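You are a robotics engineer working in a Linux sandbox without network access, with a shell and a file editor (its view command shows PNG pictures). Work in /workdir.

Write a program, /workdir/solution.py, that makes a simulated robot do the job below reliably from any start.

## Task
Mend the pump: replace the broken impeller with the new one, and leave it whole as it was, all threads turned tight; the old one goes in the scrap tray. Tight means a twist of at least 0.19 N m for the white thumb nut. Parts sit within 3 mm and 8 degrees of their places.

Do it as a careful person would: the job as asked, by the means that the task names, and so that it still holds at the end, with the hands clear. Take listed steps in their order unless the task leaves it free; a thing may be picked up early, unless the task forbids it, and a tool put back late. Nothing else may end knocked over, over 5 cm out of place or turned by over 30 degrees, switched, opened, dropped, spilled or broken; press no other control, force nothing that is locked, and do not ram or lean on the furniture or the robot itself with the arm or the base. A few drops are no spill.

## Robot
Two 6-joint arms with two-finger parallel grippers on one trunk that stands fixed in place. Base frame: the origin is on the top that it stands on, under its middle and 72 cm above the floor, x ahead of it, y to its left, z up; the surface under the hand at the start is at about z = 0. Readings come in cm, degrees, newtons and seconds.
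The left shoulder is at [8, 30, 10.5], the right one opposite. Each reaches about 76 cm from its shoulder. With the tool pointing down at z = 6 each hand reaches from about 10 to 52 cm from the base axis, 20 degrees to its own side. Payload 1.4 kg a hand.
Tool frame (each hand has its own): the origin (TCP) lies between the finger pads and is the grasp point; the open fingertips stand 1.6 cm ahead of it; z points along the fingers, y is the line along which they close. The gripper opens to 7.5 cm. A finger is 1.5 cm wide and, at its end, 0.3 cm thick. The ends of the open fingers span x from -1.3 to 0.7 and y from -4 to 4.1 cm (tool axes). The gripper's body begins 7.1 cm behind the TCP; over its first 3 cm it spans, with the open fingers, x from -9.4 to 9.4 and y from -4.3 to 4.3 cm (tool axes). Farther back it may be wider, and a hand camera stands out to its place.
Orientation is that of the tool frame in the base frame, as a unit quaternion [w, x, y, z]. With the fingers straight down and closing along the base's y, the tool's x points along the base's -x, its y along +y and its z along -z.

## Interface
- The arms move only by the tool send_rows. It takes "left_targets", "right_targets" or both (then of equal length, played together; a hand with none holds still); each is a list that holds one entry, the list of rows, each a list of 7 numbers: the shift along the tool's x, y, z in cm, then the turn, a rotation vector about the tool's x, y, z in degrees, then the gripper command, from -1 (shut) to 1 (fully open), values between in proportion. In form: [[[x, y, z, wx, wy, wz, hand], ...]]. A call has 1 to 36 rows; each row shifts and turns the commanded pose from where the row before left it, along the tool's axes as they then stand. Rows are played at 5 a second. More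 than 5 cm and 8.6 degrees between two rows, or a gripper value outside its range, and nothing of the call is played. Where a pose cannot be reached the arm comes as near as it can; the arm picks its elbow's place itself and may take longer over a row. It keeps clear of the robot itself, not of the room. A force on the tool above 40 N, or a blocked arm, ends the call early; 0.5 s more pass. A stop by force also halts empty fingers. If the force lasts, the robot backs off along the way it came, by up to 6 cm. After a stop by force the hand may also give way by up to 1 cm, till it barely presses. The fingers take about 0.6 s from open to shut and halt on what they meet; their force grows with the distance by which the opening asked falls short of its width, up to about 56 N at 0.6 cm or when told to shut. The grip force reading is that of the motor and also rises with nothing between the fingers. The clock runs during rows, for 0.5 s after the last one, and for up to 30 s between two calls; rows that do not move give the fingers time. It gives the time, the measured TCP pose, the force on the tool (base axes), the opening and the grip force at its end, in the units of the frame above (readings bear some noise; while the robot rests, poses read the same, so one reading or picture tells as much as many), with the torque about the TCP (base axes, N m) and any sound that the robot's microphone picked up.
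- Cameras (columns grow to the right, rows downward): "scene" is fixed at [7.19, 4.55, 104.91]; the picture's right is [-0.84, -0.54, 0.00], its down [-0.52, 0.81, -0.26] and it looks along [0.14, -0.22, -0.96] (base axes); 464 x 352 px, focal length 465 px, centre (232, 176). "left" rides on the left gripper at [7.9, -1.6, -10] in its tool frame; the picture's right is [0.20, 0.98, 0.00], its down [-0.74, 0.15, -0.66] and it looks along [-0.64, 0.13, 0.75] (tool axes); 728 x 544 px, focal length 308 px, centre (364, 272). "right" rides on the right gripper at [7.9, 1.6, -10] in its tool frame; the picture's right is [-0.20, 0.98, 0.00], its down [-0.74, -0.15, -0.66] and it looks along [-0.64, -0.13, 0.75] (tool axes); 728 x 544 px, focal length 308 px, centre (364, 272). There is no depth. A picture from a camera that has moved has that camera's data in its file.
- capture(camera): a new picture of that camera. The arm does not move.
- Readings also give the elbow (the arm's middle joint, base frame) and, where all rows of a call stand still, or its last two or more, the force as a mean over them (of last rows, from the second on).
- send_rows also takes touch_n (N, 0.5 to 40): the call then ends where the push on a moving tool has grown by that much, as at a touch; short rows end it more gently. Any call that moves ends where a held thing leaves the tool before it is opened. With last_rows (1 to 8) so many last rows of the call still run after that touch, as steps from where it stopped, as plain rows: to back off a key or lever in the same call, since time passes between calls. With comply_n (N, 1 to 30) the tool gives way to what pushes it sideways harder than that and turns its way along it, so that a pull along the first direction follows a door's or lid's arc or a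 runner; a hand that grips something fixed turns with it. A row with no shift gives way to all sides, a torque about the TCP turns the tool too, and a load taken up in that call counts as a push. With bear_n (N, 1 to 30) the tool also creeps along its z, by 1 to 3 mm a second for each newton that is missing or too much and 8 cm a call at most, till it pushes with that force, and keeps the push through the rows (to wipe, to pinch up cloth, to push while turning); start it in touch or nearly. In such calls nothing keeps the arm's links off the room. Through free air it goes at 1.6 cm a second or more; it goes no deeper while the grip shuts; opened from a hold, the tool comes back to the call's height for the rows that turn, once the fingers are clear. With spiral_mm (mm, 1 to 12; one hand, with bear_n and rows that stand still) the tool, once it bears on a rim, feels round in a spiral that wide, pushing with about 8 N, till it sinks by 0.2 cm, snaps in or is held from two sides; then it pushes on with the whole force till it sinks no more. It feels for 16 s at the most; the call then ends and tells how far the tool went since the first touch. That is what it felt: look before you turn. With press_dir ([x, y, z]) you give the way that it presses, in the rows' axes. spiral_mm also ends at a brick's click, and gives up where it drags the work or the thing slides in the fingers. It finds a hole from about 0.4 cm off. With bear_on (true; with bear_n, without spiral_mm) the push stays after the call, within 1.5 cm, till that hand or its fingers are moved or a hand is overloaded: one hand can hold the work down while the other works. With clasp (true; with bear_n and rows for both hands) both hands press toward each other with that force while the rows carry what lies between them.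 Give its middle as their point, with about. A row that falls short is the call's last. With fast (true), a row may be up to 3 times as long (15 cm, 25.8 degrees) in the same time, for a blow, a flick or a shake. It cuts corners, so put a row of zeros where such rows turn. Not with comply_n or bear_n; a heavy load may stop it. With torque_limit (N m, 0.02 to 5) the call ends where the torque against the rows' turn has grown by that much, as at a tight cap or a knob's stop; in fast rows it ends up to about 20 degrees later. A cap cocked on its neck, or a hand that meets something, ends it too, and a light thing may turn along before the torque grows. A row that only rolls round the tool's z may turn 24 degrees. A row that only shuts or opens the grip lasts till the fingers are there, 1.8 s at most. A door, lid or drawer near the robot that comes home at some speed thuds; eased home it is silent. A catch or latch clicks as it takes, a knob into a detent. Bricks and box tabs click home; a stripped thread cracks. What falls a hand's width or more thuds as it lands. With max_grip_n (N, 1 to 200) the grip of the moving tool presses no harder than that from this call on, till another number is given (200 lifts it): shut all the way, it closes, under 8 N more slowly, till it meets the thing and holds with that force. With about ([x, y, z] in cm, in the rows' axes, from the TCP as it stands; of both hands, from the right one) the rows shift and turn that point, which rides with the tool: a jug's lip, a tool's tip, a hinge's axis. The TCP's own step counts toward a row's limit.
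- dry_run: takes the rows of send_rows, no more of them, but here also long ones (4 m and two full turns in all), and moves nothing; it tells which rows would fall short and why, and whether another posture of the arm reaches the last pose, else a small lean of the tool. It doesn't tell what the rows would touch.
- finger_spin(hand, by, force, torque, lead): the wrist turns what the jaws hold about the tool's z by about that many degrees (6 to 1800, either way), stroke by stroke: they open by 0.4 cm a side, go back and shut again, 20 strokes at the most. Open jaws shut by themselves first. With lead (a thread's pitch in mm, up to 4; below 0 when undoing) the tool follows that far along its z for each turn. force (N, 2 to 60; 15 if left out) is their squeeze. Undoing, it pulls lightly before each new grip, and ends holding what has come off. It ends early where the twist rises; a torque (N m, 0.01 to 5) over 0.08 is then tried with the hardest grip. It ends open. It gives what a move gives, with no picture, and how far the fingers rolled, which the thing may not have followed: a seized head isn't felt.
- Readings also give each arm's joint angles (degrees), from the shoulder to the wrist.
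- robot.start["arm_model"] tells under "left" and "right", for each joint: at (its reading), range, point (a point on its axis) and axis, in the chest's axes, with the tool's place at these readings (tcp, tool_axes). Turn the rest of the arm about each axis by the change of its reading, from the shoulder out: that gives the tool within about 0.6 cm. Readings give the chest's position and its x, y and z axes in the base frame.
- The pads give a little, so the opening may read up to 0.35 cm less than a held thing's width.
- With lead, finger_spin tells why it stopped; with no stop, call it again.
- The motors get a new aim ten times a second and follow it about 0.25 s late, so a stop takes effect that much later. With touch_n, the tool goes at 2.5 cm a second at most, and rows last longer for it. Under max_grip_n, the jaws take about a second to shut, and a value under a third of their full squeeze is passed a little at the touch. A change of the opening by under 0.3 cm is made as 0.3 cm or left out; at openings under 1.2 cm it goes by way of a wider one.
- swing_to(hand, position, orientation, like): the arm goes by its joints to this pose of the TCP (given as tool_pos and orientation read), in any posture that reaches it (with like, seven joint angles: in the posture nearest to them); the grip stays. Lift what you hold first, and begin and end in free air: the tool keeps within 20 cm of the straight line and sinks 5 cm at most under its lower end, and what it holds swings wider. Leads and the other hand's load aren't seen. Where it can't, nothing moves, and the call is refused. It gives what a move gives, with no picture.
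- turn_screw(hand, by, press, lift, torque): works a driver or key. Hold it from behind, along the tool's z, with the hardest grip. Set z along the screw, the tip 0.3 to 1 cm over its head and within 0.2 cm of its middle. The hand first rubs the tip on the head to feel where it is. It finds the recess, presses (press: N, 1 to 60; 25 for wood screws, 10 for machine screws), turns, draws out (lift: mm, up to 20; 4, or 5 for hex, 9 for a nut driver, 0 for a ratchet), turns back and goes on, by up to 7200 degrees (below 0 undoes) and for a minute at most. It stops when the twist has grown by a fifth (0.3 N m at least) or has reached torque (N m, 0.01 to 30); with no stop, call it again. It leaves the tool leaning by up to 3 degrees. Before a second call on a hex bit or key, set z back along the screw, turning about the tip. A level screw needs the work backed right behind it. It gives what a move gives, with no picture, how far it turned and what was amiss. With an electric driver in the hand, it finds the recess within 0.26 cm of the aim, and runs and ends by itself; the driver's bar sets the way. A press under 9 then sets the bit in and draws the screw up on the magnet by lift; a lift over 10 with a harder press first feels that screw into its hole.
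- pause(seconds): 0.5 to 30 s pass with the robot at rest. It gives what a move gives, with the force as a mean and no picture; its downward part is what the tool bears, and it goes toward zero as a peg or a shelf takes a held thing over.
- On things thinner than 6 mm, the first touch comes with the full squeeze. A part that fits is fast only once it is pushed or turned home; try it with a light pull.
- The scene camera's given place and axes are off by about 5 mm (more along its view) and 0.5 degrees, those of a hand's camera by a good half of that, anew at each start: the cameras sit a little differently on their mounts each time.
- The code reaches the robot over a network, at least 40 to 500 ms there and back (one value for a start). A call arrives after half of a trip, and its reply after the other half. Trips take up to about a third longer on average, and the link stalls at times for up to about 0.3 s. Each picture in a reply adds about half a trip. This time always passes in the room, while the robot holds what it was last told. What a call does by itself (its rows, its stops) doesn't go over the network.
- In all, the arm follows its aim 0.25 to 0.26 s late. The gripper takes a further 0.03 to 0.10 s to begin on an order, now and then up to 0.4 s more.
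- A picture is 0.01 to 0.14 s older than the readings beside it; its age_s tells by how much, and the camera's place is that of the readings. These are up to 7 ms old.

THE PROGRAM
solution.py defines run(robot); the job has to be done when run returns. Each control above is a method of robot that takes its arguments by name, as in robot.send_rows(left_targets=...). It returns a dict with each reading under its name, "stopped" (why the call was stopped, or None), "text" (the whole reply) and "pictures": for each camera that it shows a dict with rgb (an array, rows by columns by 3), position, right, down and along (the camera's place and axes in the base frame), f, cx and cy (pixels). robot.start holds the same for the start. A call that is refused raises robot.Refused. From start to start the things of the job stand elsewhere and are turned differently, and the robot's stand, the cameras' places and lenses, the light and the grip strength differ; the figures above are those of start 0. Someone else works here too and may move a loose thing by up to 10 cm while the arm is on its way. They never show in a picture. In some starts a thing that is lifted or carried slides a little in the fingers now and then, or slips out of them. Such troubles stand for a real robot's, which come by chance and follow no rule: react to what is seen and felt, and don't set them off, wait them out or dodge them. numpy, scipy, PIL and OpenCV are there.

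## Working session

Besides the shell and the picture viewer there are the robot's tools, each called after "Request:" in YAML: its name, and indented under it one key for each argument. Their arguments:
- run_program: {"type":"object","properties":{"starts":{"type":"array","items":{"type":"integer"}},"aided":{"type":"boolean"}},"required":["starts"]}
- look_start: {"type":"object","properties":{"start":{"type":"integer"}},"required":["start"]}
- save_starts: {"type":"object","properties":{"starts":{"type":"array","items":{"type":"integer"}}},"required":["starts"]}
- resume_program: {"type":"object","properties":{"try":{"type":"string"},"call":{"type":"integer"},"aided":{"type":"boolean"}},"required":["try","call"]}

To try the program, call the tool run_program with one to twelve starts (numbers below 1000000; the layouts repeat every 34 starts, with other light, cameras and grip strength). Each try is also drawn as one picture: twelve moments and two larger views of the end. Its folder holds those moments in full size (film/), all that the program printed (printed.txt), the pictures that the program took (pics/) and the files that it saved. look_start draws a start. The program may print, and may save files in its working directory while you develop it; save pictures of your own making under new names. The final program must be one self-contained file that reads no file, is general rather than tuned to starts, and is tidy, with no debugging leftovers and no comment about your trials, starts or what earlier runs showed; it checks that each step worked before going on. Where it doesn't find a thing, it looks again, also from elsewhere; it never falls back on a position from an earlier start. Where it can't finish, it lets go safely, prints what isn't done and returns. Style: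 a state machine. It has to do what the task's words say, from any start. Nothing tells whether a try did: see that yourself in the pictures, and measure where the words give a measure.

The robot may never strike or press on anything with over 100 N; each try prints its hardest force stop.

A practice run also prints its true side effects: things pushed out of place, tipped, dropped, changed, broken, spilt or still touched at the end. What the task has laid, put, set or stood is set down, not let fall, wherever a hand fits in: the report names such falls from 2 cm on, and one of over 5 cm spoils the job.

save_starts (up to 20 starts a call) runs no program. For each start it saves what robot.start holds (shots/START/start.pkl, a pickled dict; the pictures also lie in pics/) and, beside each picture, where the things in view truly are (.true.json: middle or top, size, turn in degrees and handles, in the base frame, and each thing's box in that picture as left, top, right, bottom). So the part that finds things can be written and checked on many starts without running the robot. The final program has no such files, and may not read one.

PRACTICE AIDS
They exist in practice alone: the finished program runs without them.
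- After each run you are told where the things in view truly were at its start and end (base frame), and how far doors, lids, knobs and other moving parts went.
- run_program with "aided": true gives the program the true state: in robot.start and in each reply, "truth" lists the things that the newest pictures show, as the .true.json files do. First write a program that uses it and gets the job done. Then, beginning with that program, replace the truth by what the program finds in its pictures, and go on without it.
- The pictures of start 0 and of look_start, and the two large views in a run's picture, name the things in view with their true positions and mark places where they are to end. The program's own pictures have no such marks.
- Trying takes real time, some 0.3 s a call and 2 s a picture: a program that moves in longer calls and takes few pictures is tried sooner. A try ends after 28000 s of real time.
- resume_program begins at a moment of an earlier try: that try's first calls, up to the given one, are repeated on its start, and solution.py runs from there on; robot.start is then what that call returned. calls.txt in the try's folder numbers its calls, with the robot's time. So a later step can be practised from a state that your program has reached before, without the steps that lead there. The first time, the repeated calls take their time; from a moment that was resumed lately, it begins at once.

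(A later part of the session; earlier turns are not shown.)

```bash
cd /workdir; cat src/c_shapes.py src/d_arm.py src/e_bench.py
```

```text
# ---------------------------------------------------------------- the shapes of the things
# Each part has its origin under its middle. The pump's origin is on the table, under its shaft.

STUDS = [polar(5.4, angle) for angle in (90, 210, 330)]
COVER_SEAT, NUT_SEAT, CAP_SEAT, IMPELLER_SEAT = 7.9, 8.5, 9.5, 6.5

FINGER_EDGES = [  # of the open right hand, as its camera sees them; the left is its mirror image
    ((0.69, -5.59, -4.08), (0.68, -4.44, -1.36), 21), ((0.60, -4.28, -0.19), (0.62, -3.99, 1.29), 6),
    ((0.46, -4.05, 1.70), (0.59, -3.78, 1.44), 3), ((0.41, -3.74, 1.49), (-0.11, -3.73, 1.45), 3),
    ((-0.60, -3.71, 1.30), (-4.04, -3.92, -2.33), 26), ((-4.76, 3.97, -3.11), (-0.72, 3.76, 1.37), 34),
    ((-0.30, 3.82, 1.65), (0.34, 3.83, 1.63), 3), ((0.59, 3.92, 1.42), (0.54, 4.06, 1.65), 3),
    ((0.54, 4.11, 1.21), (0.55, 4.37, -0.27), 6), ((0.57, 4.62, -1.42), (0.56, 6.04, -4.82), 29)]


def finger_outline(mirror):
    shape = Outline()
    for a, b, count in FINGER_EDGES:
        shape.line("finger", np.multiply(a, (1, mirror, 1)), np.multiply(b, (1, mirror, 1)), count)
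    return shape


def nut_outline():
    shape = Outline(1.2).ring("rim", (0, 0, 1.5), 1.26, 30).ring("hole", (0, 0, 1.5), 0.29, 10)
    return shape.ring("foot", (0, 0, 0.48), 1.26, 26).pillar("side", 0, 0, 1.27, 0.5, 1.45, 3)


def cap_outline():
    shape = Outline(0.8).ring("top", (0, 0, 1.5), 0.67, 24).ring("foot", (0, 0, 0.1), 0.89, 28)
    return shape.pillar("side", 0, 0, 0.89, 0.15, 1.2, 7)


def impeller_outline(vanes=range(30, 360, 60)):
    shape = Outline(1.5).ring("disc", (0, 0, 0.3), 2.9, 60).ring("hub", (0, 0, 3), 0.89, 20)
    shape.ring("bore", (0, 0, 3), 0.42, 10).pillar("side", 0, 0, 0.89, 1.4, 2.9, 6).solid(0, 0, 0.85, 0, 1.4)
    for angle in vanes:
        vane = Outline()
        for y in (-0.13, 0.13):
            vane.line("vane", (1.0, y, 1.13), (2.8, y, 1.05), 6)
        shape.join(vane, upright(0, 0, 0, angle))
    return shape


def cover_outline():
    shape = Outline(1.5).ring("spout", (0, 0, 4.18), 1.73, 30).ring("bore", (0, 0, 4.18), 1.37, 30)
    third = Outline().ring("disc", (0, 0, 0.58), 4.1, 20, (15, 105)).ring("hole", (5.4, 0, 0.58), 0.365, 8)
    for y in (-0.91, 0.91):
        third.line("lug", (4.1, y, 0.58), (6.3, y, 0.58), 8)
    third.line("lug", (6.3, -0.91, 0.58), (6.3, 0.91, 0.58), 5).solid(4.6, 0, 0.9, 0, 0.5).solid(5.5, 0, 0.9, 0, 0.5)
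    for stud in STUDS:
        shape.join(third, upright(0, 0, 0, bearing(stud)))
    return shape.solid(0, 0, 4.04, 0, 0.55).solid(0, 0, 1.68, 0, 4.12)


def body_outline(uncovered):
    shape = Outline(8.0).box("plate", -8.4, 8.4, -6.67, 6.67, 0.75, 0.5)
    third = Outline().solid(5.3, 0, 0.95, 6.6, 7.75)
    if uncovered:
        z = 7.82
        shape.ring("wall", (0, 0, z), 3.5, 54)
        third.ring("rim", (0, 0, z), 4.06, 14, (19, 101)).pillar("stud", 5.4, 0, 0.3, 8.0, 8.9, 3)
        for way in (-1, 1):
            third.line("lug", (4, 1.15 * way, z), (5.78, 0.87 * way, z), 7)
            third.line("lug", (5.78, 0.87 * way, z), (6.27, 0.38 * way, z), 2)
        third.line("lug", (6.27, -0.38, z), (6.27, 0.38, z), 2)
    for stud in STUDS:
        shape.join(third, upright(0, 0, 0, bearing(stud)))
    return shape.solid(0, 0, 3.95, 5, 7.75).solid(4.5, 0, 3.2, 0, 5).solid(0, 0, 0.4, 7, 10.3)


def tray_outline(height):
    return Outline(height).box("rim", -6.95, 6.95, -6.95, 6.95, height, 0.4, corner=1.2)


def leaflet_outline():
    """The leaflet stands on its lower edge, along y, and leans away along x."""
    sheet = Outline().line("edge", (0, -21, 0), (0, 21, 0), 70).line("edge", (29.7, -21, 0), (29.7, 21, 0), 20)
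    for y in (-21, 21):
        sheet.line("edge", (0, y, 0), (29.7, y, 0), 24)
    sheet.box("panel", 1.5, 11.8, -19.7, -6.9, 0, 0.6)
    return Outline().join(sheet, pose((0, 0, 0.2), (0, -62, 0)))
# ---------------------------------------------------------------- an arm

class Trouble(Exception):
    """A step did not work."""


class Dropped(Trouble):
    """A part has slipped out of the fingers."""


class Arm:
    """One arm. Its methods take true poses; pictures of level things correct its readings."""

    JOINTS = (0, 1, 3, 4, 5, 6)

    def __init__(self, robot, side):
        self.robot, self.side = robot, side
        self.mirror = 1 if side == "right" else -1
        model = robot.start["arm_model"][side]
        chest = np.array(robot.start["chest position"], float)
        self.home = np.array(model["at"], float)[list(self.JOINTS)]
        self.limits = np.array(model["range"], float)[list(self.JOINTS)]
        self.axes = np.array(model["axis"], float)[list(self.JOINTS)]
        self.pivots = np.array(model["point"], float)[list(self.JOINTS)] + chest
        turn = Rotation.from_matrix(np.array(model["tool_axes"], float).T).as_rotvec()
        self.home_tool = pose(chest + model["tcp"], np.degrees(turn))
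        self.base = self.pivots[0, :2]
        self.errors = np.zeros(12)  # each joint's offset, and its sag under the hand's weight
        self.sightings = []
        self.note(robot.start)
        self.command = self.read.copy()
        self.hand = 1.0
        self.given_mount = self.mount = None  # the camera on the hand: as told, and as measured

    # ---- readings and kinematics

    def note(self, reply):
        self.reply = reply
        w, x, y, z = reply[self.side + "_orientation"]
        self.read = pose(reply[self.side + "_tool_pos"], np.degrees(Rotation.from_quat([x, y, z, w]).as_rotvec()))
        self.joints = np.array(reply[self.side + "_joint angles"], float)[list(self.JOINTS)]
        self.gap = reply[self.side + "_finger_gap"]
        self.force = np.array(reply[self.side + "_force"], float)
        self.torque = np.array(reply[self.side + "_wrist_torque"], float)
        return reply

    def chain(self, joints):
        """The tool's pose, and the joints' axes and pivots, at these joint angles."""
        T, axes, pivots = np.eye(4), [], []
        for axis, pivot, angle in zip(self.axes, self.pivots, joints - self.home):
            axes.append(T[:3, :3] @ axis)
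            pivots.append(apply(T, pivot))
            T = T @ pose(pivot, axis * angle) @ pose(-pivot)
        return T @ self.home_tool, np.array(axes), np.array(pivots)

    def sensitivity(self, joints, point):
        """How a point on the tool shifts and turns for each unit of self.errors."""
        tool, axes, pivots = self.chain(joints)
        motion = np.vstack([np.radians(np.cross(axes, point - pivots)).T, axes.T])
        load = (np.cross(apply(tool, (-3, 0, -11)) - pivots, (0, 0, -1)) * axes).sum(1) / 30
        return np.hstack([motion, motion * load])

    def correction(self, joints):
        """What takes a read pose to the true one at these joint angles."""
        tcp = self.chain(joints)[0][:3, 3]
        error = self.sensitivity(joints, tcp) @ self.errors
        return pose(tcp + error[:3], error[3:]) @ pose(-tcp)

    @property
    def tool(self):
        return self.correction(self.joints) @ self.read

    def solve(self, target):
        """The joint angles, elbow up, whose reading is the target; None if out of reach."""
        wrist = apply(target, (-4.3, 0, -13))[:2] - self.base
        swing = bearing(wrist) * self.axes[0, 2]
        roll = wrap(bearing(wrist) - bearing(-target[:2, 0]))
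        joints = np.array([swing, 2.0 * (norm(wrist) - 27), 90 - 1.5 * (norm(wrist) - 30), 75, 90, roll])
        for _ in range(25):
            tool, axes, pivots = self.chain(joints)
            error = np.concatenate([target[:3, 3] - tool[:3, 3], turn_of(target @ inv(tool))])
            if norm(error) < 0.01:
                return joints
            motion = np.vstack([np.radians(np.cross(axes, tool[:3, 3] - pivots)).T, axes.T])
            step = np.linalg.solve(motion.T @ motion + 1e-4 * np.eye(6), motion.T @ error)
            joints = joints + step * min(1.0, 20 / np.abs(step).max())
        return None

    def as_read(self, target):
        """The reading at which the tool truly is at the target, and its joint angles."""
        joints = self.solve(target)
        if joints is None:
            return inv(self.correction(self.joints)) @ target, None
        goal = inv(self.correction(joints)) @ target
        return goal, self.solve(goal)

    def margin(self, target):
        """Degrees to the nearest joint stop at the target; below zero if it is out of reach."""
        joints = self.as_read(target)[1]
        if joints is None:
            return -90.0
        return float(np.minimum(joints - self.limits[:, 0], self.limits[:, 1] - joints).min())

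    def learn(self, view, seen, name, expected):
        """Fit the joints' errors to all sightings of level things; gives the seen pose, corrected."""
        self.sightings.append((view.joints, inv(view.correction) @ seen, name, expected))
        names = sorted({s[2] for s in self.sightings})
        size = 12 + 3 * len(names)
        rows = [np.eye(size)[:12] / np.array([1.5] * 6 + [0.2, 1.0, 1.5, 1.5, 0.7, 0.3])[:, None]]
        values = [np.zeros(12)]
        first = {}
        for joints, place, name, expected in self.sightings:
            first.setdefault(name, expected)
            slope = np.zeros((6, size))
            slope[:, :12] = self.sensitivity(joints, place[:3, 3])
            column = 12 + 3 * names.index(name)
            slope[[0, 1, 5], [column, column + 1, column + 2]] = -1
            error = np.concatenate([(first[name] - place)[:3, 3], turn_of(first[name] @ inv(place))])
            noise = np.array([0.12, 0.12, 0.08, 0.25, 0.25, 0.5])
            rows.append(slope / noise[:, None])
            values.append(error / noise)
        rows.append(np.eye(size)[12:] / np.tile([1.5, 1.5, 4.0], len(names))[:, None])
        values.append(np.zeros(size - 12))
        before = self.correction(view.joints)
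        self.errors = np.linalg.lstsq(np.vstack(rows), np.concatenate(values), rcond=None)[0][:12]
        return self.correction(view.joints) @ inv(before) @ seen

    # ---- pictures

    def look(self):
        picture = self.robot.capture(camera=self.side)["pictures"][self.side]
        correction = self.correction(self.joints)
        tool = correction @ camera_pose(picture) @ inv(self.given_mount)
        view = View(picture, tool @ self.mount, tool, self.gap)
        view.joints, view.correction = self.joints, correction
        return view

    def find_fingers(self):
        """Measure how the camera sits on the hand, from the open fingers' outline; whether that worked."""
        picture = self.robot.capture(camera=self.side)["pictures"][self.side]
        given = inv(self.read) @ camera_pose(picture)
        view = View(picture, given)
        steps = [(*(given[:3, 2] * d), 0, 0, 0) for d in np.arange(-0.9, 1, 0.3)]
        shape = finger_outline(self.mirror)
        fit = view.find(shape, np.eye(4), (0.5, 0.5, 0.5, 0.01, 0.01, 0.01), 19, steps)
        self.given_mount, self.mount = given, shifted(given, -fit.place[:3, 3])
        log("fingers", (round(fit.score, 2), fit.place[:3, 3]))
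        return fit.score > 0.75

    # ---- motion

    def rows(self, steps, shift, turn):
        """Rows from the present command on. A step is a pose, an opening (float) or a wait (int)."""
        rows, here, hand = [], self.command, self.hand
        for step in steps:
            if isinstance(step, int):
                rows += [[0.0] * 6 + [hand]] * step
            elif isinstance(step, float):
                hand = round(float(np.clip(step / 3.75 - 1, -1, 1)), 2)
                rows.append([0.0] * 6 + [hand])
            else:
                start, whole = here, offset(here, self.as_read(step)[0])
                count = int(np.ceil(max(norm(whole[:3]) / shift, norm(whole[3:]) / turn, 1e-6)))
                for k in range(1, count + 1):
                    row = np.round(offset(here, start @ pose(whole[:3] * k / count, whole[3:] * k / count)), 2)
                    rows.append([*map(float, row), hand])
                    here = here @ pose(row[:3], row[3:])
        return rows

    def go(self, *steps, shift=3.0, turn=8.0, **options):
        """Play the steps, with straight lines between poses; gives why it stopped, or None."""
        rows = self.rows(steps, shift, turn)
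        if turn > 8.5:
            options["fast"] = True
        for first in range(0, len(rows), 36):
            part = rows[first:first + 36]
            reply = self.note(self.robot.send_rows(**{self.side + "_targets": [part]}, **options))
            for row in part:
                self.command = self.command @ pose(row[:3], row[3:6])
            self.hand = part[-1][6]
            stop = reply["stopped"] or next((key for key in reply if "out of reach" in key), None)
            if stop or {"bear_n", "comply_n"} & set(options):
                self.command = self.read.copy()
            if stop:
                return stop
        return None

    @property
    def aim(self):
        """The true pose that the present command stands for."""
        return self.correction(self.joints) @ self.command

    def settle(self, target, within=0.06, lean=0.7, tries=6):
        """Correct the command until the tool rests at the target; gives the distance left."""
        for _ in range(tries):
            error = offset(self.tool, target)
            away = target[:3, 3] - self.tool[:3, 3]
            if norm(away[:2]) < within and abs(away[2]) < 2 * within and norm(error[3:]) < lean:
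                break
            if self.go(nudged(self.aim, error * np.repeat([0.7, 0.5], 3)), 3):
                break
        return norm((target - self.tool)[:2, 3])


# ---------------------------------------------------------------- the bench

class Part:
    """A loose part: its looks, how it is gripped and fitted, and where it is."""

    def __init__(self, name, outline, seat, radius, height, width, hold, entry, period):
        self.name, self.outline = name, outline
        self.seat = seat      # its pose in the pump
        self.radius, self.height = radius, height
        self.width = width    # of the piece that the fingers grip
        self.hold = hold      # the height of the fingertips over its foot
        self.entry = entry    # how far over its seat it meets its stud or shaft
        self.period = period  # the turn after which it fits again
        self.fitted = False
        self.berth = None     # the spot on the table that is kept free for it
        self.place = None     # its pose while it lies on the bench
        self.held = None      # its pose in the tool's axes while it is carried


class Tray:
    """A square tray, known by its colour."""

    FLOOR = 0.4

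    def __init__(self, name, height, coloured):
        self.name, self.outline, self.coloured = name, tray_outline(height), coloured
        self.place = None

    def find(self, view):
        """Look for the tray in a picture of the whole table."""
        spots = np.stack(np.meshgrid(np.arange(0, 55, 0.5), np.arange(-62, 62, 0.5), [1.0]), -1)[:, :, 0]
        share = cv2.blur(self.coloured(*view.hues(spots).transpose(2, 0, 1)).astype(np.float32), (25, 25))
        spot = spots.reshape(-1, 3)[share.argmax(), :2]
        fit = view.hunt(self.outline, [spot], 8, 0, range(0, 90, 6), (1, 1, 0.2, 0.3, 0.3, 4), 6)[0]
        log(self.name, (round(share.max(), 2), round(fit.score, 2), f6(fit.place)))
        if share.max() > 0.45 and fit.score > 0.6 and norm(fit.place[:2, 3] - spot) < 5:
            self.place = upright(*fit.place[:2, 3], 0, yaw_of(fit.place))


def is_red(red, blue):
    return (red > 0.28) & (red + blue > 0.2)


def is_blue(red, blue):
    return (blue > 0.03) & (blue - red > 0.13)


def hand_points():
    """Points on the outside of the hand, its camera and its wrist, in the tool's axes."""
    body = [(x, y, -7.1) for x in np.linspace(-9.4, 3, 5) for y in (-4.5, 0, 4.5)]
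    camera = [(x, y, z) for x, z in ((6, -8), (9.5, -8.4), (11, -10.5), (8, -13)) for y in (-3.7, 0, 3.7)]
    wrist = [(-9, y, -14) for y in (-4, 0, 4)]
    return np.array(body + camera + wrist, float)


class Bench:
    """What stands on the table, and the room that it leaves for a hand."""

    HAND = hand_points()

    def __init__(self):
        self.pump = self.leaflet = None
        self.scrap = Tray("scrap tray", 2.5, is_red)
        self.spares = Tray("spares tray", 1.2, is_blue)
        self.nuts = [Part(f"thumb nut {k + 1}", nut_outline(), upright(*stud, NUT_SEAT),
                          radius=1.3, height=1.5, width=2.4, hold=0.3, entry=0.8, period=30)
                     for k, stud in enumerate(STUDS)]
        self.cover = Part("cover", cover_outline(), upright(0, 0, COVER_SEAT),
                          radius=6.4, height=4.2, width=3.4, hold=1.3, entry=1.4, period=360)
        self.cap = Part("cap", cap_outline(), upright(0, 0, CAP_SEAT),
                        radius=0.9, height=1.5, width=1.6, hold=0.3, entry=0.8, period=360)
        self.old, self.new = (Part(name, impeller_outline(vanes), upright(0, 0, IMPELLER_SEAT),
                                   radius=2.9, height=3.0, width=1.65, hold=1.6, entry=3.8, period=60)
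                              for name, vanes in (("old impeller", ()), ("new impeller", range(30, 360, 60))))
        self.parts = [*self.nuts, self.cover, self.cap, self.old, self.new]
        for part in self.parts:
            part.fitted = part is not self.new

    def pump_outline(self):
        shape = body_outline(not self.cover.fitted)
        for part in self.parts:
            if part.fitted:
                shape.join(part.outline, part.seat, part.name + " ", part is self.cover or part in self.nuts)
        return shape

    def find_pump(self, view):
        """Look for the pump in a picture of the whole table."""
        fit = view.hunt(self.pump_outline(), grid((12, 44), (-32, 32), 8), 8, 0, range(0, 360, 10),
                        (1, 1, 0.5, 0.7, 0.7, 4), 12)[0]
        log("scene pump", (round(fit.score, 2), f6(fit.place)))
        if fit.score > 0.55:
            self.pump = upright(*fit.place[:2, 3], 0, yaw_of(fit.place))

    def find_leaflet(self, view):
        fit = view.hunt(leaflet_outline(), grid((38, 62), (-30, 30), 6), 6, 0, range(-24, 25, 3),
                        (1, 1, 0.3, 0.5, 0.5, 3), 8)[0]
        log("scene leaflet", (round(fit.score, 2), f6(fit.place)))
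        if fit.score > 0.5:
            self.leaflet = upright(*fit.place[:2, 3], 0, yaw_of(fit.place))

    def headroom(self, tool):
        """How far the hand's body stays from the pump, the leaflet, the mast and the arms' feet."""
        points = apply(tool, self.HAND)
        flat, height = points[:, :2], points[:, 2]
        pump = self.pump[:2, 3]
        towers = [((0, 0), 2.2, 100), ((0, 0), 5, 8), ((6, -30), 5, 14), ((6, 30), 5, 14),
                  (pump, 2.0, 12.1), (pump, 6.8, 10), (pump, 8.8, 7.5)]
        gaps = [np.maximum(np.linalg.norm(flat - foot, axis=1) - radius, height - top) for foot, radius, top in towers]
        x, y, _ = apply(inv(self.leaflet), points).T
        gaps.append(np.maximum(0.47 * height - 0.88 * x, np.abs(y) - 21) - 0.5)
        return float(np.min(gaps))

    def elbow_room(self, spot, ignore=None):
        """How far a spot on the table lies from everything that stands there or is to lie there."""
        point = (*spot, 0)
        gaps = [norm(spot) - 6, outside_box(self.leaflet @ pose((10, 0, 0)), point, 10, 21),
                outside_box(self.pump, point, 8.5, 7.5)]
        gaps += [outside_box(tray.place, point, 7, 7) for tray in (self.scrap, self.spares)]
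        gaps += [outside_box(upright(6, y, 0), point, 6, 11) for y in (-30, 30)]
        for part in self.parts:
            taken = part.berth if part.place is None else part.place[:2, 3]
            if taken is not None and part is not ignore:
                gaps.append(norm(spot - taken) - part.radius)
        return min(gaps)

    def passing_height(self, spot):
        """The height at which fingertips, or the foot of what they hold, pass over a spot."""
        top = 13.0 if self.cover.fitted else 12.0
        return float(np.interp(norm(spot - self.pump[:2, 3]), (13, 19), (top, 6.0)))


def outside_box(place, point, half_x, half_y):
    x, y, _ = np.abs(apply(inv(place), point)) - (half_x, half_y, 0)
    return norm(np.maximum((x, y), 0)) + min(max(x, y), 0)


def levelled(place, height):
    """The upright pose with the same turn and the same point at this height."""
    x, y, z = apply(place, (0, 0, height))
    return upright(x, y, z - height, yaw_of(place))


def stands_out(view, part, place):
    """Whether the part's colour, at this pose, differs from that of the ground round it."""
    hues = []
    for radius, z in ((min(0.6 * part.radius, 3), 0.5 if part.radius > 2 else part.height), (part.radius + 1.5, 0)):
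        points = apply(place, [(*polar(radius, angle), z) for angle in range(0, 360, 15)])
        points = points[view.shows(points)]
        if len(points) < 5:
            return False
        hues.append(np.median(view.hues(points), 0))
    log("   hues", hues)
    return norm(hues[0] - hues[1]) > 0.1
```

```bash
cd /workdir; cat src/f_worker.py
```

```text
# ---------------------------------------------------------------- handling

class Worker:
    """An arm at the bench: it finds, picks up, carries, sets down and fits the parts."""

    ROLLS = (0, 20, -20, 40, -40, 60, -60, 80, -80, 100, -100)
    TIGHT = 0.37  # N m as read; the wrist's own friction is about 0.07 of it

    def __init__(self, arm, bench):
        self.arm, self.bench = arm, bench
        self.load = None

    # ---- getting about

    @property
    def grip(self):
        """The upright frame between the fingertips."""
        return self.arm.tool @ inv(LEANING)

    def outward(self, spot):
        return bearing(np.asarray(spot)[:2] - self.arm.base)

    def is_free(self, tool):
        return self.bench.headroom(tool) > 1.0 and self.arm.margin(tool) > 4

    def can_reach(self, spot, heights, yaw):
        return all(self.is_free(gripping(*spot[:2], z, yaw)) for z in heights)

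    def best_yaw(self, spot, heights, rolls=ROLLS):
        yaws = (self.outward(spot) + roll for roll in rolls)
        return next((yaw for yaw in yaws if self.can_reach(spot, heights, yaw)), None)

    def yaw_at(self, spot, part, floor=0.0):
        """A yaw at which the hand can take or leave the part at this spot, or None."""
        spot = np.asarray(spot)[:2]
        return self.best_yaw(spot, (floor + part.hold, self.bench.passing_height(spot) + part.hold))

    def move(self, *steps, **options):
        """Play the steps, and notice if the load is lost; gives why it stopped, or None."""
        stop = self.arm.go(*steps, **options)
        if self.load and self.arm.gap < self.load.width - 0.7:
            log("dropped", self.arm)
            part, self.load = self.load, None
            part.place = levelled(self.arm.tool @ part.held, 0)
            raise Dropped(part)
        return stop

    def glide(self, *steps, **options):
        """Play steps that should meet nothing."""
        stop = self.move(*steps, **options)
        if stop:
            raise Trouble(f"the {self.arm.side} arm was stopped: {stop}")

    def route(self, target, pull):
        """Tool poses round the arm's foot, over the target; midway they are drawn in by pull."""
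        hang = self.load.hold if self.load else 0.0
        ends = []
        for grip in (self.grip, target @ inv(LEANING)):
            out = self.outward(grip[:3, 3])
            ends.append(np.array([norm(grip[:2, 3] - self.arm.base), out, wrap(yaw_of(grip) - out), grip[2, 3]]))
        change = ends[1] - ends[0]
        length = np.hypot(abs(change[0]) + 2 * pull, np.radians(change[1]) * ends[0][0])
        path = []
        for t in np.linspace(0, 1, int(max(length / 2.5, abs(change[1] + change[2]) / 12)) + 2):
            radius, out, roll, z = ends[0] + t * change
            spot = self.arm.base + polar(radius - pull * np.sin(np.pi * t), out)
            path.append(gripping(*spot, max(z, self.bench.passing_height(spot) + hang), out + roll))
        return path

    def travel(self, target, rest=4):
        """Go up, across and down again to a tool pose."""
        routes = (self.route(target, pull) for pull in (0, 3, 6, 9))
        path = min(routes, key=lambda route: sum(not self.is_free(tool) for tool in route))
        self.glide(path[0], 1, *path[1:], 1, target, rest, shift=3.0, turn=14)

    def stand_by(self, azimuth, radius=27.0):
        """Hold the open, empty hand high, at this angle from straight ahead toward its own side."""
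        arm = self.arm
        yaw = -azimuth * arm.mirror
        lifted = shifted(arm.tool, (0, 0, max(14.5 - arm.tool[2, 3], 0)))
        self.glide(7.5, lifted, pointing_down(*(arm.base + polar(radius, yaw)), 15.5, yaw), 4)

    def park(self):
        yaw = -30 * self.arm.mirror
        self.travel(gripping(*(self.arm.base + polar(22, yaw)), 13.5, yaw), 2)

    def arc(self, centre, start, end, rate):
        """Tool poses round an upright line, from one (height, yaw) to another."""
        count = int(np.ceil(abs(end[1] - start[1]) / rate + 1e-6))
        return [gripping(*centre[:2], *step) for step in np.linspace(start, end, count + 1)[1:]]

    # ---- looking

    def check_camera(self):
        for azimuth, radius in ((0, 27), (15, 24), (-15, 27), (30, 28)):
            self.stand_by(azimuth, radius)
            if self.arm.find_fingers():
                return
        raise Trouble(f"the {self.arm.side} camera does not make out its fingers")

    def calibrate(self, name, outline, expected, height):
        """Learn the arm's errors from three views of a level thing; gives that thing's pose."""
        middle, place, views = pose(outline.middle), expected, 0
        for rolls in ((0, 20, -20, 40, -40), (-70, -50, -30), (70, 50, 30)):
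            yaw = self.best_yaw(place[:2, 3], [height], rolls)
            if yaw is None:
                continue
            self.travel(gripping(*place[:2, 3], height, yaw), 6)
            view = self.arm.look()
            variants = spread_over((0,), (-2, 2), (-3, 3)) if views else spread_over((-0.8, 0, 0.8), (-4, 0, 4), (-4, 0, 4))
            fit = view.find(outline, place, (2, 2, 2, 5, 5, 5), 35 if views else 100, variants, tries=8)
            log("first", view, fit)
            if fit.score > 0.6:
                place = self.arm.learn(view, fit.place @ middle, name, expected @ middle) @ inv(middle)
                place, views = levelled(place, outline.middle[2]), views + 1
        if not views:
            raise Trouble(f"the {self.arm.side} camera does not find the {name}")
        return place

    def see_pump(self, view=None, must=True):
        """Update the pump's pose from a picture."""
        view, bench = view or self.arm.look(), self.bench
        shape = bench.pump_outline()
        if self.load:
            shape.join(self.load.outline, inv(bench.pump) @ view.tool @ self.load.held, edges=False)
        fit = view.find(shape, bench.pump, (0.6, 0.6, 0.3, 0.8, 0.8, 2), 14)
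        if fit.score < 0.6:
            fit = view.find(shape, bench.pump, (2, 2, 0.3, 0.8, 0.8, 5), 50, spread_over(yaw=range(-9, 10, 3)), 8)
        log("pump", view, fit)
        if fit.score > 0.55:
            bench.pump = levelled(fit.place, 9)
        elif must:
            raise Trouble("the pump is not where it was")
        return fit

    def see_load(self, view):
        """Update how the load sits in the fingers."""
        part = self.load
        fit = view.find(part.outline, view.tool @ part.held, (0.2, 0.2, 0.08, 2, 2, 2), 10)
        log("load", view, fit)
        if fit.score > 0.5:
            part.held = inv(view.tool) @ fit.place

    def is_part(self, view, part, fit):
        """Whether a fit is a good one of this part, rather than of another or of the table's grain."""
        others = [p.place[:2, 3] for p in self.bench.parts if p is not part and p.place is not None]
        return (fit.score > 0.6 and fit.count > 0.4 * len(part.outline.points)
                and all(norm(fit.place[:2, 3] - spot) > 1.5 for spot in others) and stands_out(view, part, fit.place))

    def see_part(self, part, reach=14, turns=(0,)):
        """Update the pose of a part on the bench from a picture; whether it is there."""
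        view = self.arm.look()
        fit = view.find(part.outline, part.place, (1, 1, 0.15, 1, 1, 5), reach, spread_over(yaw=turns), 6)
        log(part.name, view, fit)
        if not self.is_part(view, part, fit):
            return False
        part.place = levelled(fit.place, part.outline.middle[2])
        return True

    def search(self, part):
        """Look for a part all round the place where it was."""
        centre, floor = part.place[:2, 3], part.place[2, 3]
        yaws = yaw_of(part.place) + (np.arange(-60, 60, 5) if part.radius > 2 else np.zeros(1))
        for away, roll in ((0, 0), (0, 60), (0, -60), (8, 0), (-8, 0)):
            yaw = self.outward(centre) + roll
            spots = (centre + polar(away - back, yaw) for back in (5, 8, 11, 14))
            spot = next((s for s in spots if self.can_reach(s, [13], yaw)), None)
            if spot is None:
                continue
            self.travel(gripping(*spot, 13, yaw))
            view = self.arm.look()
            spots = [centre + step for step in grid((-12, 12), (-12, 12), 4)]
            for fit in view.hunt(part.outline, spots, 4, floor, yaws, (1, 1, 0.3, 1, 1, 5), 12):
                log("search", view, fit)
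                if self.is_part(view, part, fit):
                    part.place = levelled(fit.place, part.outline.middle[2])
                    return
        raise Trouble(f"the {part.name} is not to be found")

    # ---- picking up

    def shut_on(self, part, place):
        """Shut the fingers on a part that stands at this pose."""
        arm = self.arm
        arm.go(0.0, 2)
        log("shut", arm)
        if abs(arm.gap - part.width) > 0.35:
            raise Trouble(f"the fingers did not get the {part.name}")
        part.held = inv(arm.tool) @ place
        part.held[1, 3] -= apply(part.held, (0, 0, part.hold + 0.6))[1]
        part.place, part.fitted, self.load = None, False, part

    def pick_yaw(self, part, for_pump):
        """The yaw to grip a lying part at, such that the hand can also bring it to its seat."""
        spot, floor = part.place[:2, 3], part.place[2, 3]
        seat = self.bench.pump @ part.seat
        options = []
        for roll in range(-100, 101, 10):
            yaw = self.outward(spot) + roll
            there = wrap(yaw + yaw_of(seat) - yaw_of(part.place) - self.outward(seat[:3, 3]), part.period)
            options.append((roll ** 2 + for_pump * there ** 2, yaw, self.outward(seat[:3, 3]) + there))
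        for _, yaw, there in sorted(options):
            if self.can_reach(spot, (floor + part.hold, self.bench.passing_height(spot) + part.hold), yaw):
                if not for_pump or self.can_reach(seat[:2, 3], (seat[2, 3] + part.hold, 12 + part.hold), there):
                    return yaw
        raise Trouble(f"the {part.name} is out of reach")

    def pick_up(self, part, for_pump=True):
        """Take a part off the table or out of its tray."""
        arm = self.arm
        arm.go(min(part.width + 2.6, 7.5))
        turns = range(-30, 30, 5) if part is self.bench.new else (0,)
        for _ in range(4):
            expected, yaw = part.place, self.pick_yaw(part, for_pump)
            self.travel(gripping(*expected[:2, 3], expected[2, 3] + part.height + 1.2, yaw))
            if not self.see_part(part, 60, turns):
                self.search(part)
            elif norm((part.place - expected)[:2, 3]) < 2.5:
                break
        else:
            raise Trouble(f"the {part.name} does not stay in its place")
        x, y, z = part.place[:3, 3]
        self.glide(gripping(x, y, z + part.height + 1.2, yaw), 1, gripping(x, y, z + part.hold + 0.6, yaw), 3, shift=1)
        if not self.see_part(part):
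            raise Trouble(f"the {part.name} has gone from under the hand")
        x, y, z = part.place[:3, 3]
        arm.settle(gripping(x, y, z + part.hold, yaw), 0.12, 1.0)
        self.shut_on(part, part.place)
        self.glide(shifted(arm.aim, (0, 0, 1.5)), 1, shift=0.75)

    def take_out(self, part):
        """Draw the cover, the cap or the impeller straight up out of the pump."""
        arm, bench = self.arm, self.bench
        z = part.seat[2, 3] + part.hold
        clear = 12.0 + part.hold
        yaw = self.best_yaw(bench.pump[:2, 3], (z, clear))
        if yaw is None:
            raise Trouble(f"the {part.name} is out of reach")
        arm.go(part.width + 2.0)
        self.travel(gripping(*bench.pump[:2, 3], bench.passing_height(bench.pump[:2, 3]), yaw))
        self.see_pump()
        self.glide(gripping(*bench.pump[:2, 3], z + 1, yaw), 3, shift=1.5)
        self.see_pump()
        x, y, floor = bench.pump[:3, 3]
        arm.settle(gripping(x, y, floor + z, yaw), 0.12, 1.0)
        self.shut_on(part, bench.pump @ part.seat)
        self.move(gripping(x, y, floor + z + 1.2, yaw), 2, shift=0.2)
        log("drawn", arm)
        if self.grip[2, 3] < floor + z + 0.7:
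            self.leave_in_pump()
            raise Trouble(f"the {part.name} does not come out")
        self.glide(gripping(x, y, floor + clear, yaw), 3, shift=0.6)
        view = arm.look()
        self.see_load(view)
        self.see_pump(view, must=False)

    # ---- setting down

    def free_spot(self, part, other=None):
        """A clear spot on the table for a part, that this arm and the other one, if any, can reach."""
        bench, workers = self.bench, [self, other] if other else [self]
        pump = bench.pump[:2, 3]

        def merit(spot):
            room = min(bench.elbow_room(spot, part) - max(part.radius, 2.5), 3.0)
            return room - 0.05 * norm(spot - pump) - 0.04 * max(abs(norm(spot - w.arm.base) - 31) for w in workers)

        spots = [s for s in grid((12, 47), (-46, 46), 1.5)
                 if norm(s - pump) > 14 and all(20 < norm(s - w.arm.base) < 48 for w in workers)]
        for spot in sorted(spots, key=merit, reverse=True):
            if bench.elbow_room(spot, part) > part.radius + 1 and all(w.yaw_at(spot, part) is not None for w in workers):
                return spot
        raise Trouble(f"there is no room to lay down the {part.name}")

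    def set_down(self, spot, floor=0.0):
        """Lower the load till it stands at the spot, let go, and see that it is there."""
        part, arm = self.load, self.arm
        yaw = self.yaw_at(spot, part, floor)
        if yaw is None:
            raise Trouble(f"the place for the {part.name} is out of reach")
        self.travel(gripping(*spot, floor + part.hold + 1.5, yaw), 3)
        self.see_load(arm.look())
        for _ in range(3):
            foot = (arm.tool @ part.held)[2, 3] - floor
            stop = self.move(shifted(arm.aim, (0, 0, -max(foot, 0) - 0.8)), 2, shift=0.15, touch_n=6)
            log("touch", arm)
            if stop and (arm.tool @ part.held)[2, 3] < floor + 0.7:
                break
        part.place, self.load = levelled(arm.tool @ part.held, 0), None
        arm.go(part.width + 1.6, 1, shifted(arm.aim, (0, 0, part.height - part.hold + 1.2)), 4, shift=1.5)
        self.see_part(part)

    # ---- fitting

    def over(self, goal, height):
        """The tool pose that holds the load this high over a pose in the pump."""
        return shifted(self.bench.pump @ goal, (0, 0, height)) @ inv(self.load.held)

    def height_over(self, goal):
        return float((self.arm.tool @ self.load.held - self.bench.pump @ goal)[2, 3])

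    def bring(self):
        """Carry the load over its seat; gives the nearest pose in the pump in which it fits."""
        part, bench = self.load, self.bench
        seat = bench.pump @ part.seat
        facing = yaw_of(gripping(0, 0, 0, self.outward(seat[:3, 3])) @ part.held) - yaw_of(seat)
        goals = [part.seat @ upright(0, 0, 0, facing + wrap(-facing, part.period) + k * part.period)
                 for k in (0, -1, 1, -2, 2, -3, 3)]
        top = bench.passing_height(seat[:2, 3]) - part.seat[2, 3]
        goal = next((g for g in goals if self.is_free(self.over(g, 0)) and self.is_free(self.over(g, top))), goals[0])
        self.travel(self.over(goal, top))
        view = self.arm.look()
        self.see_load(view)
        self.see_pump(view)
        return goal

    def line_up(self, goal):
        """Hold the load just over its stud or shaft, by pictures that show both."""
        arm, height = self.arm, self.load.entry + 0.35
        self.glide(self.over(goal, height + 0.5), 2, shift=1.5)
        for _ in range(4):
            arm.settle(self.over(goal, height))
            view = arm.look()
            self.see_load(view)
            self.see_pump(view, must=False)
            log("lined", (offset(self.bench.pump @ goal, arm.tool @ self.load.held), arm.reply["clock"]))
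            if norm((self.over(goal, height) - arm.tool)[:2, 3]) < 0.1:
                break

    def press(self, force, seconds, **options):
        down = self.arm.tool[:3, :3].T @ (0, 0, -1)
        self.move(int(5 * seconds), bear_n=force, press_dir=[round(float(v), 3) for v in down], **options)
        log("press", self.arm)

    def lower(self, goal):
        """Lower the load until it meets something; gives its height over the goal."""
        depth = self.height_over(goal) + 0.5
        self.move(shifted(self.arm.aim, (0, 0, -depth)), 2, shift=0.15, touch_n=7)
        log("lower", self.arm)
        log("height", round(self.height_over(goal), 2))
        return self.height_over(goal)

    def fit_in(self, push):
        """Put the load on its shaft or studs and push it home."""
        part = self.load
        goal = self.bring()
        for _ in range(3):
            self.line_up(goal)
            if self.lower(goal) > part.entry - 0.3:
                self.press(10, 1, spiral_mm=4)
            if self.height_over(goal) < part.entry - 0.2:
                self.press(push, 1.5 + 0.6 * self.height_over(goal))
                log("height", round(self.height_over(goal), 2))
            if self.height_over(goal) < 0.35:
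                self.leave_in_pump()
                return
            self.move(shifted(self.arm.aim, (0, 0, part.entry + 0.6 - self.height_over(goal))), 2, shift=0.3)
        raise Trouble(f"the {part.name} does not go on")

    def leave_in_pump(self):
        part, arm = self.load, self.arm
        part.fitted, self.load = True, None
        arm.command = arm.read.copy()
        arm.go(part.width + 1.6, 1, shifted(arm.aim, (0, 0, part.height - part.hold + 0.8)), 4, shift=1.5)

    def stands_proud(self, part):
        """How far over its seat a fitted part is seen to be."""
        view = self.arm.look()
        self.see_pump(view)
        steps = spread_over(z=np.arange(-0.2, part.entry + 0.4, 0.1))
        fit = view.find(part.outline, self.bench.pump @ part.seat, (0.05, 0.05, 1, 1, 1, 3), 0, steps)
        log("seated", view, fit)
        log("proud", offset(self.bench.pump @ part.seat, fit.place))
        return offset(self.bench.pump @ part.seat, fit.place)[2] if fit.score > 0.4 else part.entry

    # ---- threads

    def swing(self, nut):
        """The least, middle and greatest yaw at which the hand can turn a nut on its stud."""
        centre = (self.bench.pump @ nut.seat)[:2, 3]
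        middle = self.best_yaw(centre, (8.7, 13.3))
        if middle is None:
            raise Trouble(f"{nut.name} is out of reach")
        ends = []
        for way in (-10, 10):
            yaw = middle
            while abs(yaw + way - self.outward(centre)) < 101 and self.can_reach(centre, (8.7, 10.6), yaw + way):
                yaw += way
            ends.append(yaw)
        return ends[0], middle, ends[1]

    def stroke(self, nut, rise, start, end, rate=14, **options):
        """Turn the open hand back to the yaw start, grip the nut that stands this high over its seat and turn it."""
        centre = (self.bench.pump @ nut.seat)[:3, 3]
        z, yaw = centre[2] + nut.hold + rise, yaw_of(self.grip)
        yaw = self.outward(centre) + wrap(yaw - self.outward(centre))
        ready = [3.9, *self.arc(centre, (z, yaw), (z, start), 22), 2, 0.0]
        turning = [*self.arc(centre, (z, start), (z + (end - start) / 3600, end), rate), 1]
        if options:
            self.glide(*ready, turn=24)
            stop = self.move(*turning, turn=rate + 0.4, **options)
        else:
            stop = self.glide(*ready, *turning, turn=24)
        log("stroke", self.arm)
        if abs(self.arm.gap - nut.width) > 0.35:
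            raise Trouble(f"the fingers did not get {nut.name}")
        return stop

    def comes_off(self):
        """Pull lightly on the gripped nut; whether it follows."""
        before, aim = self.grip[2, 3], self.arm.aim
        for lift, least in ((0.45, 0.2), (0.9, 0.55)):
            self.move(shifted(aim, (0, 0, lift + before - (aim @ inv(LEANING))[2, 3])), 2, shift=0.25)
            log("pull", self.arm)
            if self.grip[2, 3] - before < least:
                self.move(aim)
                return False
        return True

    def reach_down_to(self, nut, rise, middle, yaw):
        """Bring the open fingers round a nut on its stud, at this yaw."""
        self.arm.go(4.0)
        self.travel(gripping(*(self.bench.pump @ nut.seat)[:2, 3], 11.5, middle))
        self.see_pump()
        centre = (self.bench.pump @ nut.seat)[:3, 3]
        self.glide(*self.arc(centre, (11.5, middle), (10.8, yaw), 20), 2, turn=24)
        self.glide(gripping(*centre[:2], centre[2] + nut.hold + rise, yaw), 1, shift=1)

    def unscrew(self, nut):
        """Turn a nut off its stud and lift it."""
        low, middle, high = self.swing(nut)
        self.reach_down_to(nut, 0, middle, low)
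        for count in range(int(9 * 360 / (high - low))):
            rise = min(count * (high - low) / 3600, 0.6)
            self.stroke(nut, rise, low, high)
            if (count + 1) * (high - low) > 5.2 * 360 and self.comes_off():
                break
            if count % 3 == 2:
                self.see_pump()
        else:
            raise Trouble(f"{nut.name} does not come off")
        nut.fitted, nut.held, self.load = False, inv(LEANING) @ upright(0, 0, -nut.hold), nut
        centre, z = (self.bench.pump @ nut.seat)[:3, 3], self.grip[2, 3] + 0.5
        self.glide(gripping(*centre[:2], z, high), *self.arc(centre, (z, high), (13.3, middle), 14), 1, turn=24)

    def start_thread(self):
        """Set the nut in the hand on its stud and turn it till it holds."""
        nut, arm = self.load, self.arm
        low, middle, high = self.swing(nut)
        self.bring()
        yaw = yaw_of(self.grip)
        for _ in range(4):
            centre = (self.bench.pump @ nut.seat)[:3, 3]
            yaw = self.outward(centre) + wrap(yaw - self.outward(centre))
            self.glide(*self.arc(centre, (self.grip[2, 3], yaw), (10.8, high), 14), 2, turn=24)
            goal = nut.seat @ upright(0, 0, 0, yaw_of(arm.tool @ nut.held) - yaw_of(self.bench.pump))
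            self.line_up(goal)
            height = self.lower(goal) - 0.12
            count = int((high - low) / 12)
            self.move(*(self.over(goal @ upright(0, 0, 0, (low - high) * k / count), height - 0.06 * k / count)
                        for k in range(count + 1)), 1, turn=24)
            log("started", arm)
            if not self.comes_off():
                nut.fitted, self.load = True, None
                return
            yaw = low
        raise Trouble(f"{nut.name} does not take its thread")

    def run_down(self, nut):
        """Turn a started nut till it bears on the cover."""
        low, middle, high = self.swing(nut)
        for count in range(1, int(9 * 360 / (high - low))):
            rise = max(0.6 - count * (high - low) / 3600, 0.0)
            near = (count + 1) * (high - low) > 5.1 * 360
            if count % 3 == 1:
                self.see_pump()
            if self.stroke(nut, rise, high, low, 8 if near else 14, torque_limit=0.25):
                return
        raise Trouble(f"{nut.name} does not come to its seat")

    def tighten(self, nut):
        """Turn a seated nut on in small steps till the wrist feels it tight."""
        arm = self.arm
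        low, middle, high = self.swing(nut)
        start = min(max(middle + 20, low + 70), high)
        self.stroke(nut, 0, start, start - 4, 4)
        centre = (self.bench.pump @ nut.seat)[:3, 3]
        z = centre[2] + nut.hold
        for yaw in np.arange(start - 8, low - 1, -3.0):
            self.move(gripping(*centre[:2], z, yaw), 1)
            log("twist", arm)
            if arm.torque[2] > self.TIGHT:
                break
        else:
            raise Trouble(f"{nut.name} does not get tight")
        arm.go(4.0, 1, gripping(*centre[:2], z + 2.2, yaw), 4, shift=1.5)
```

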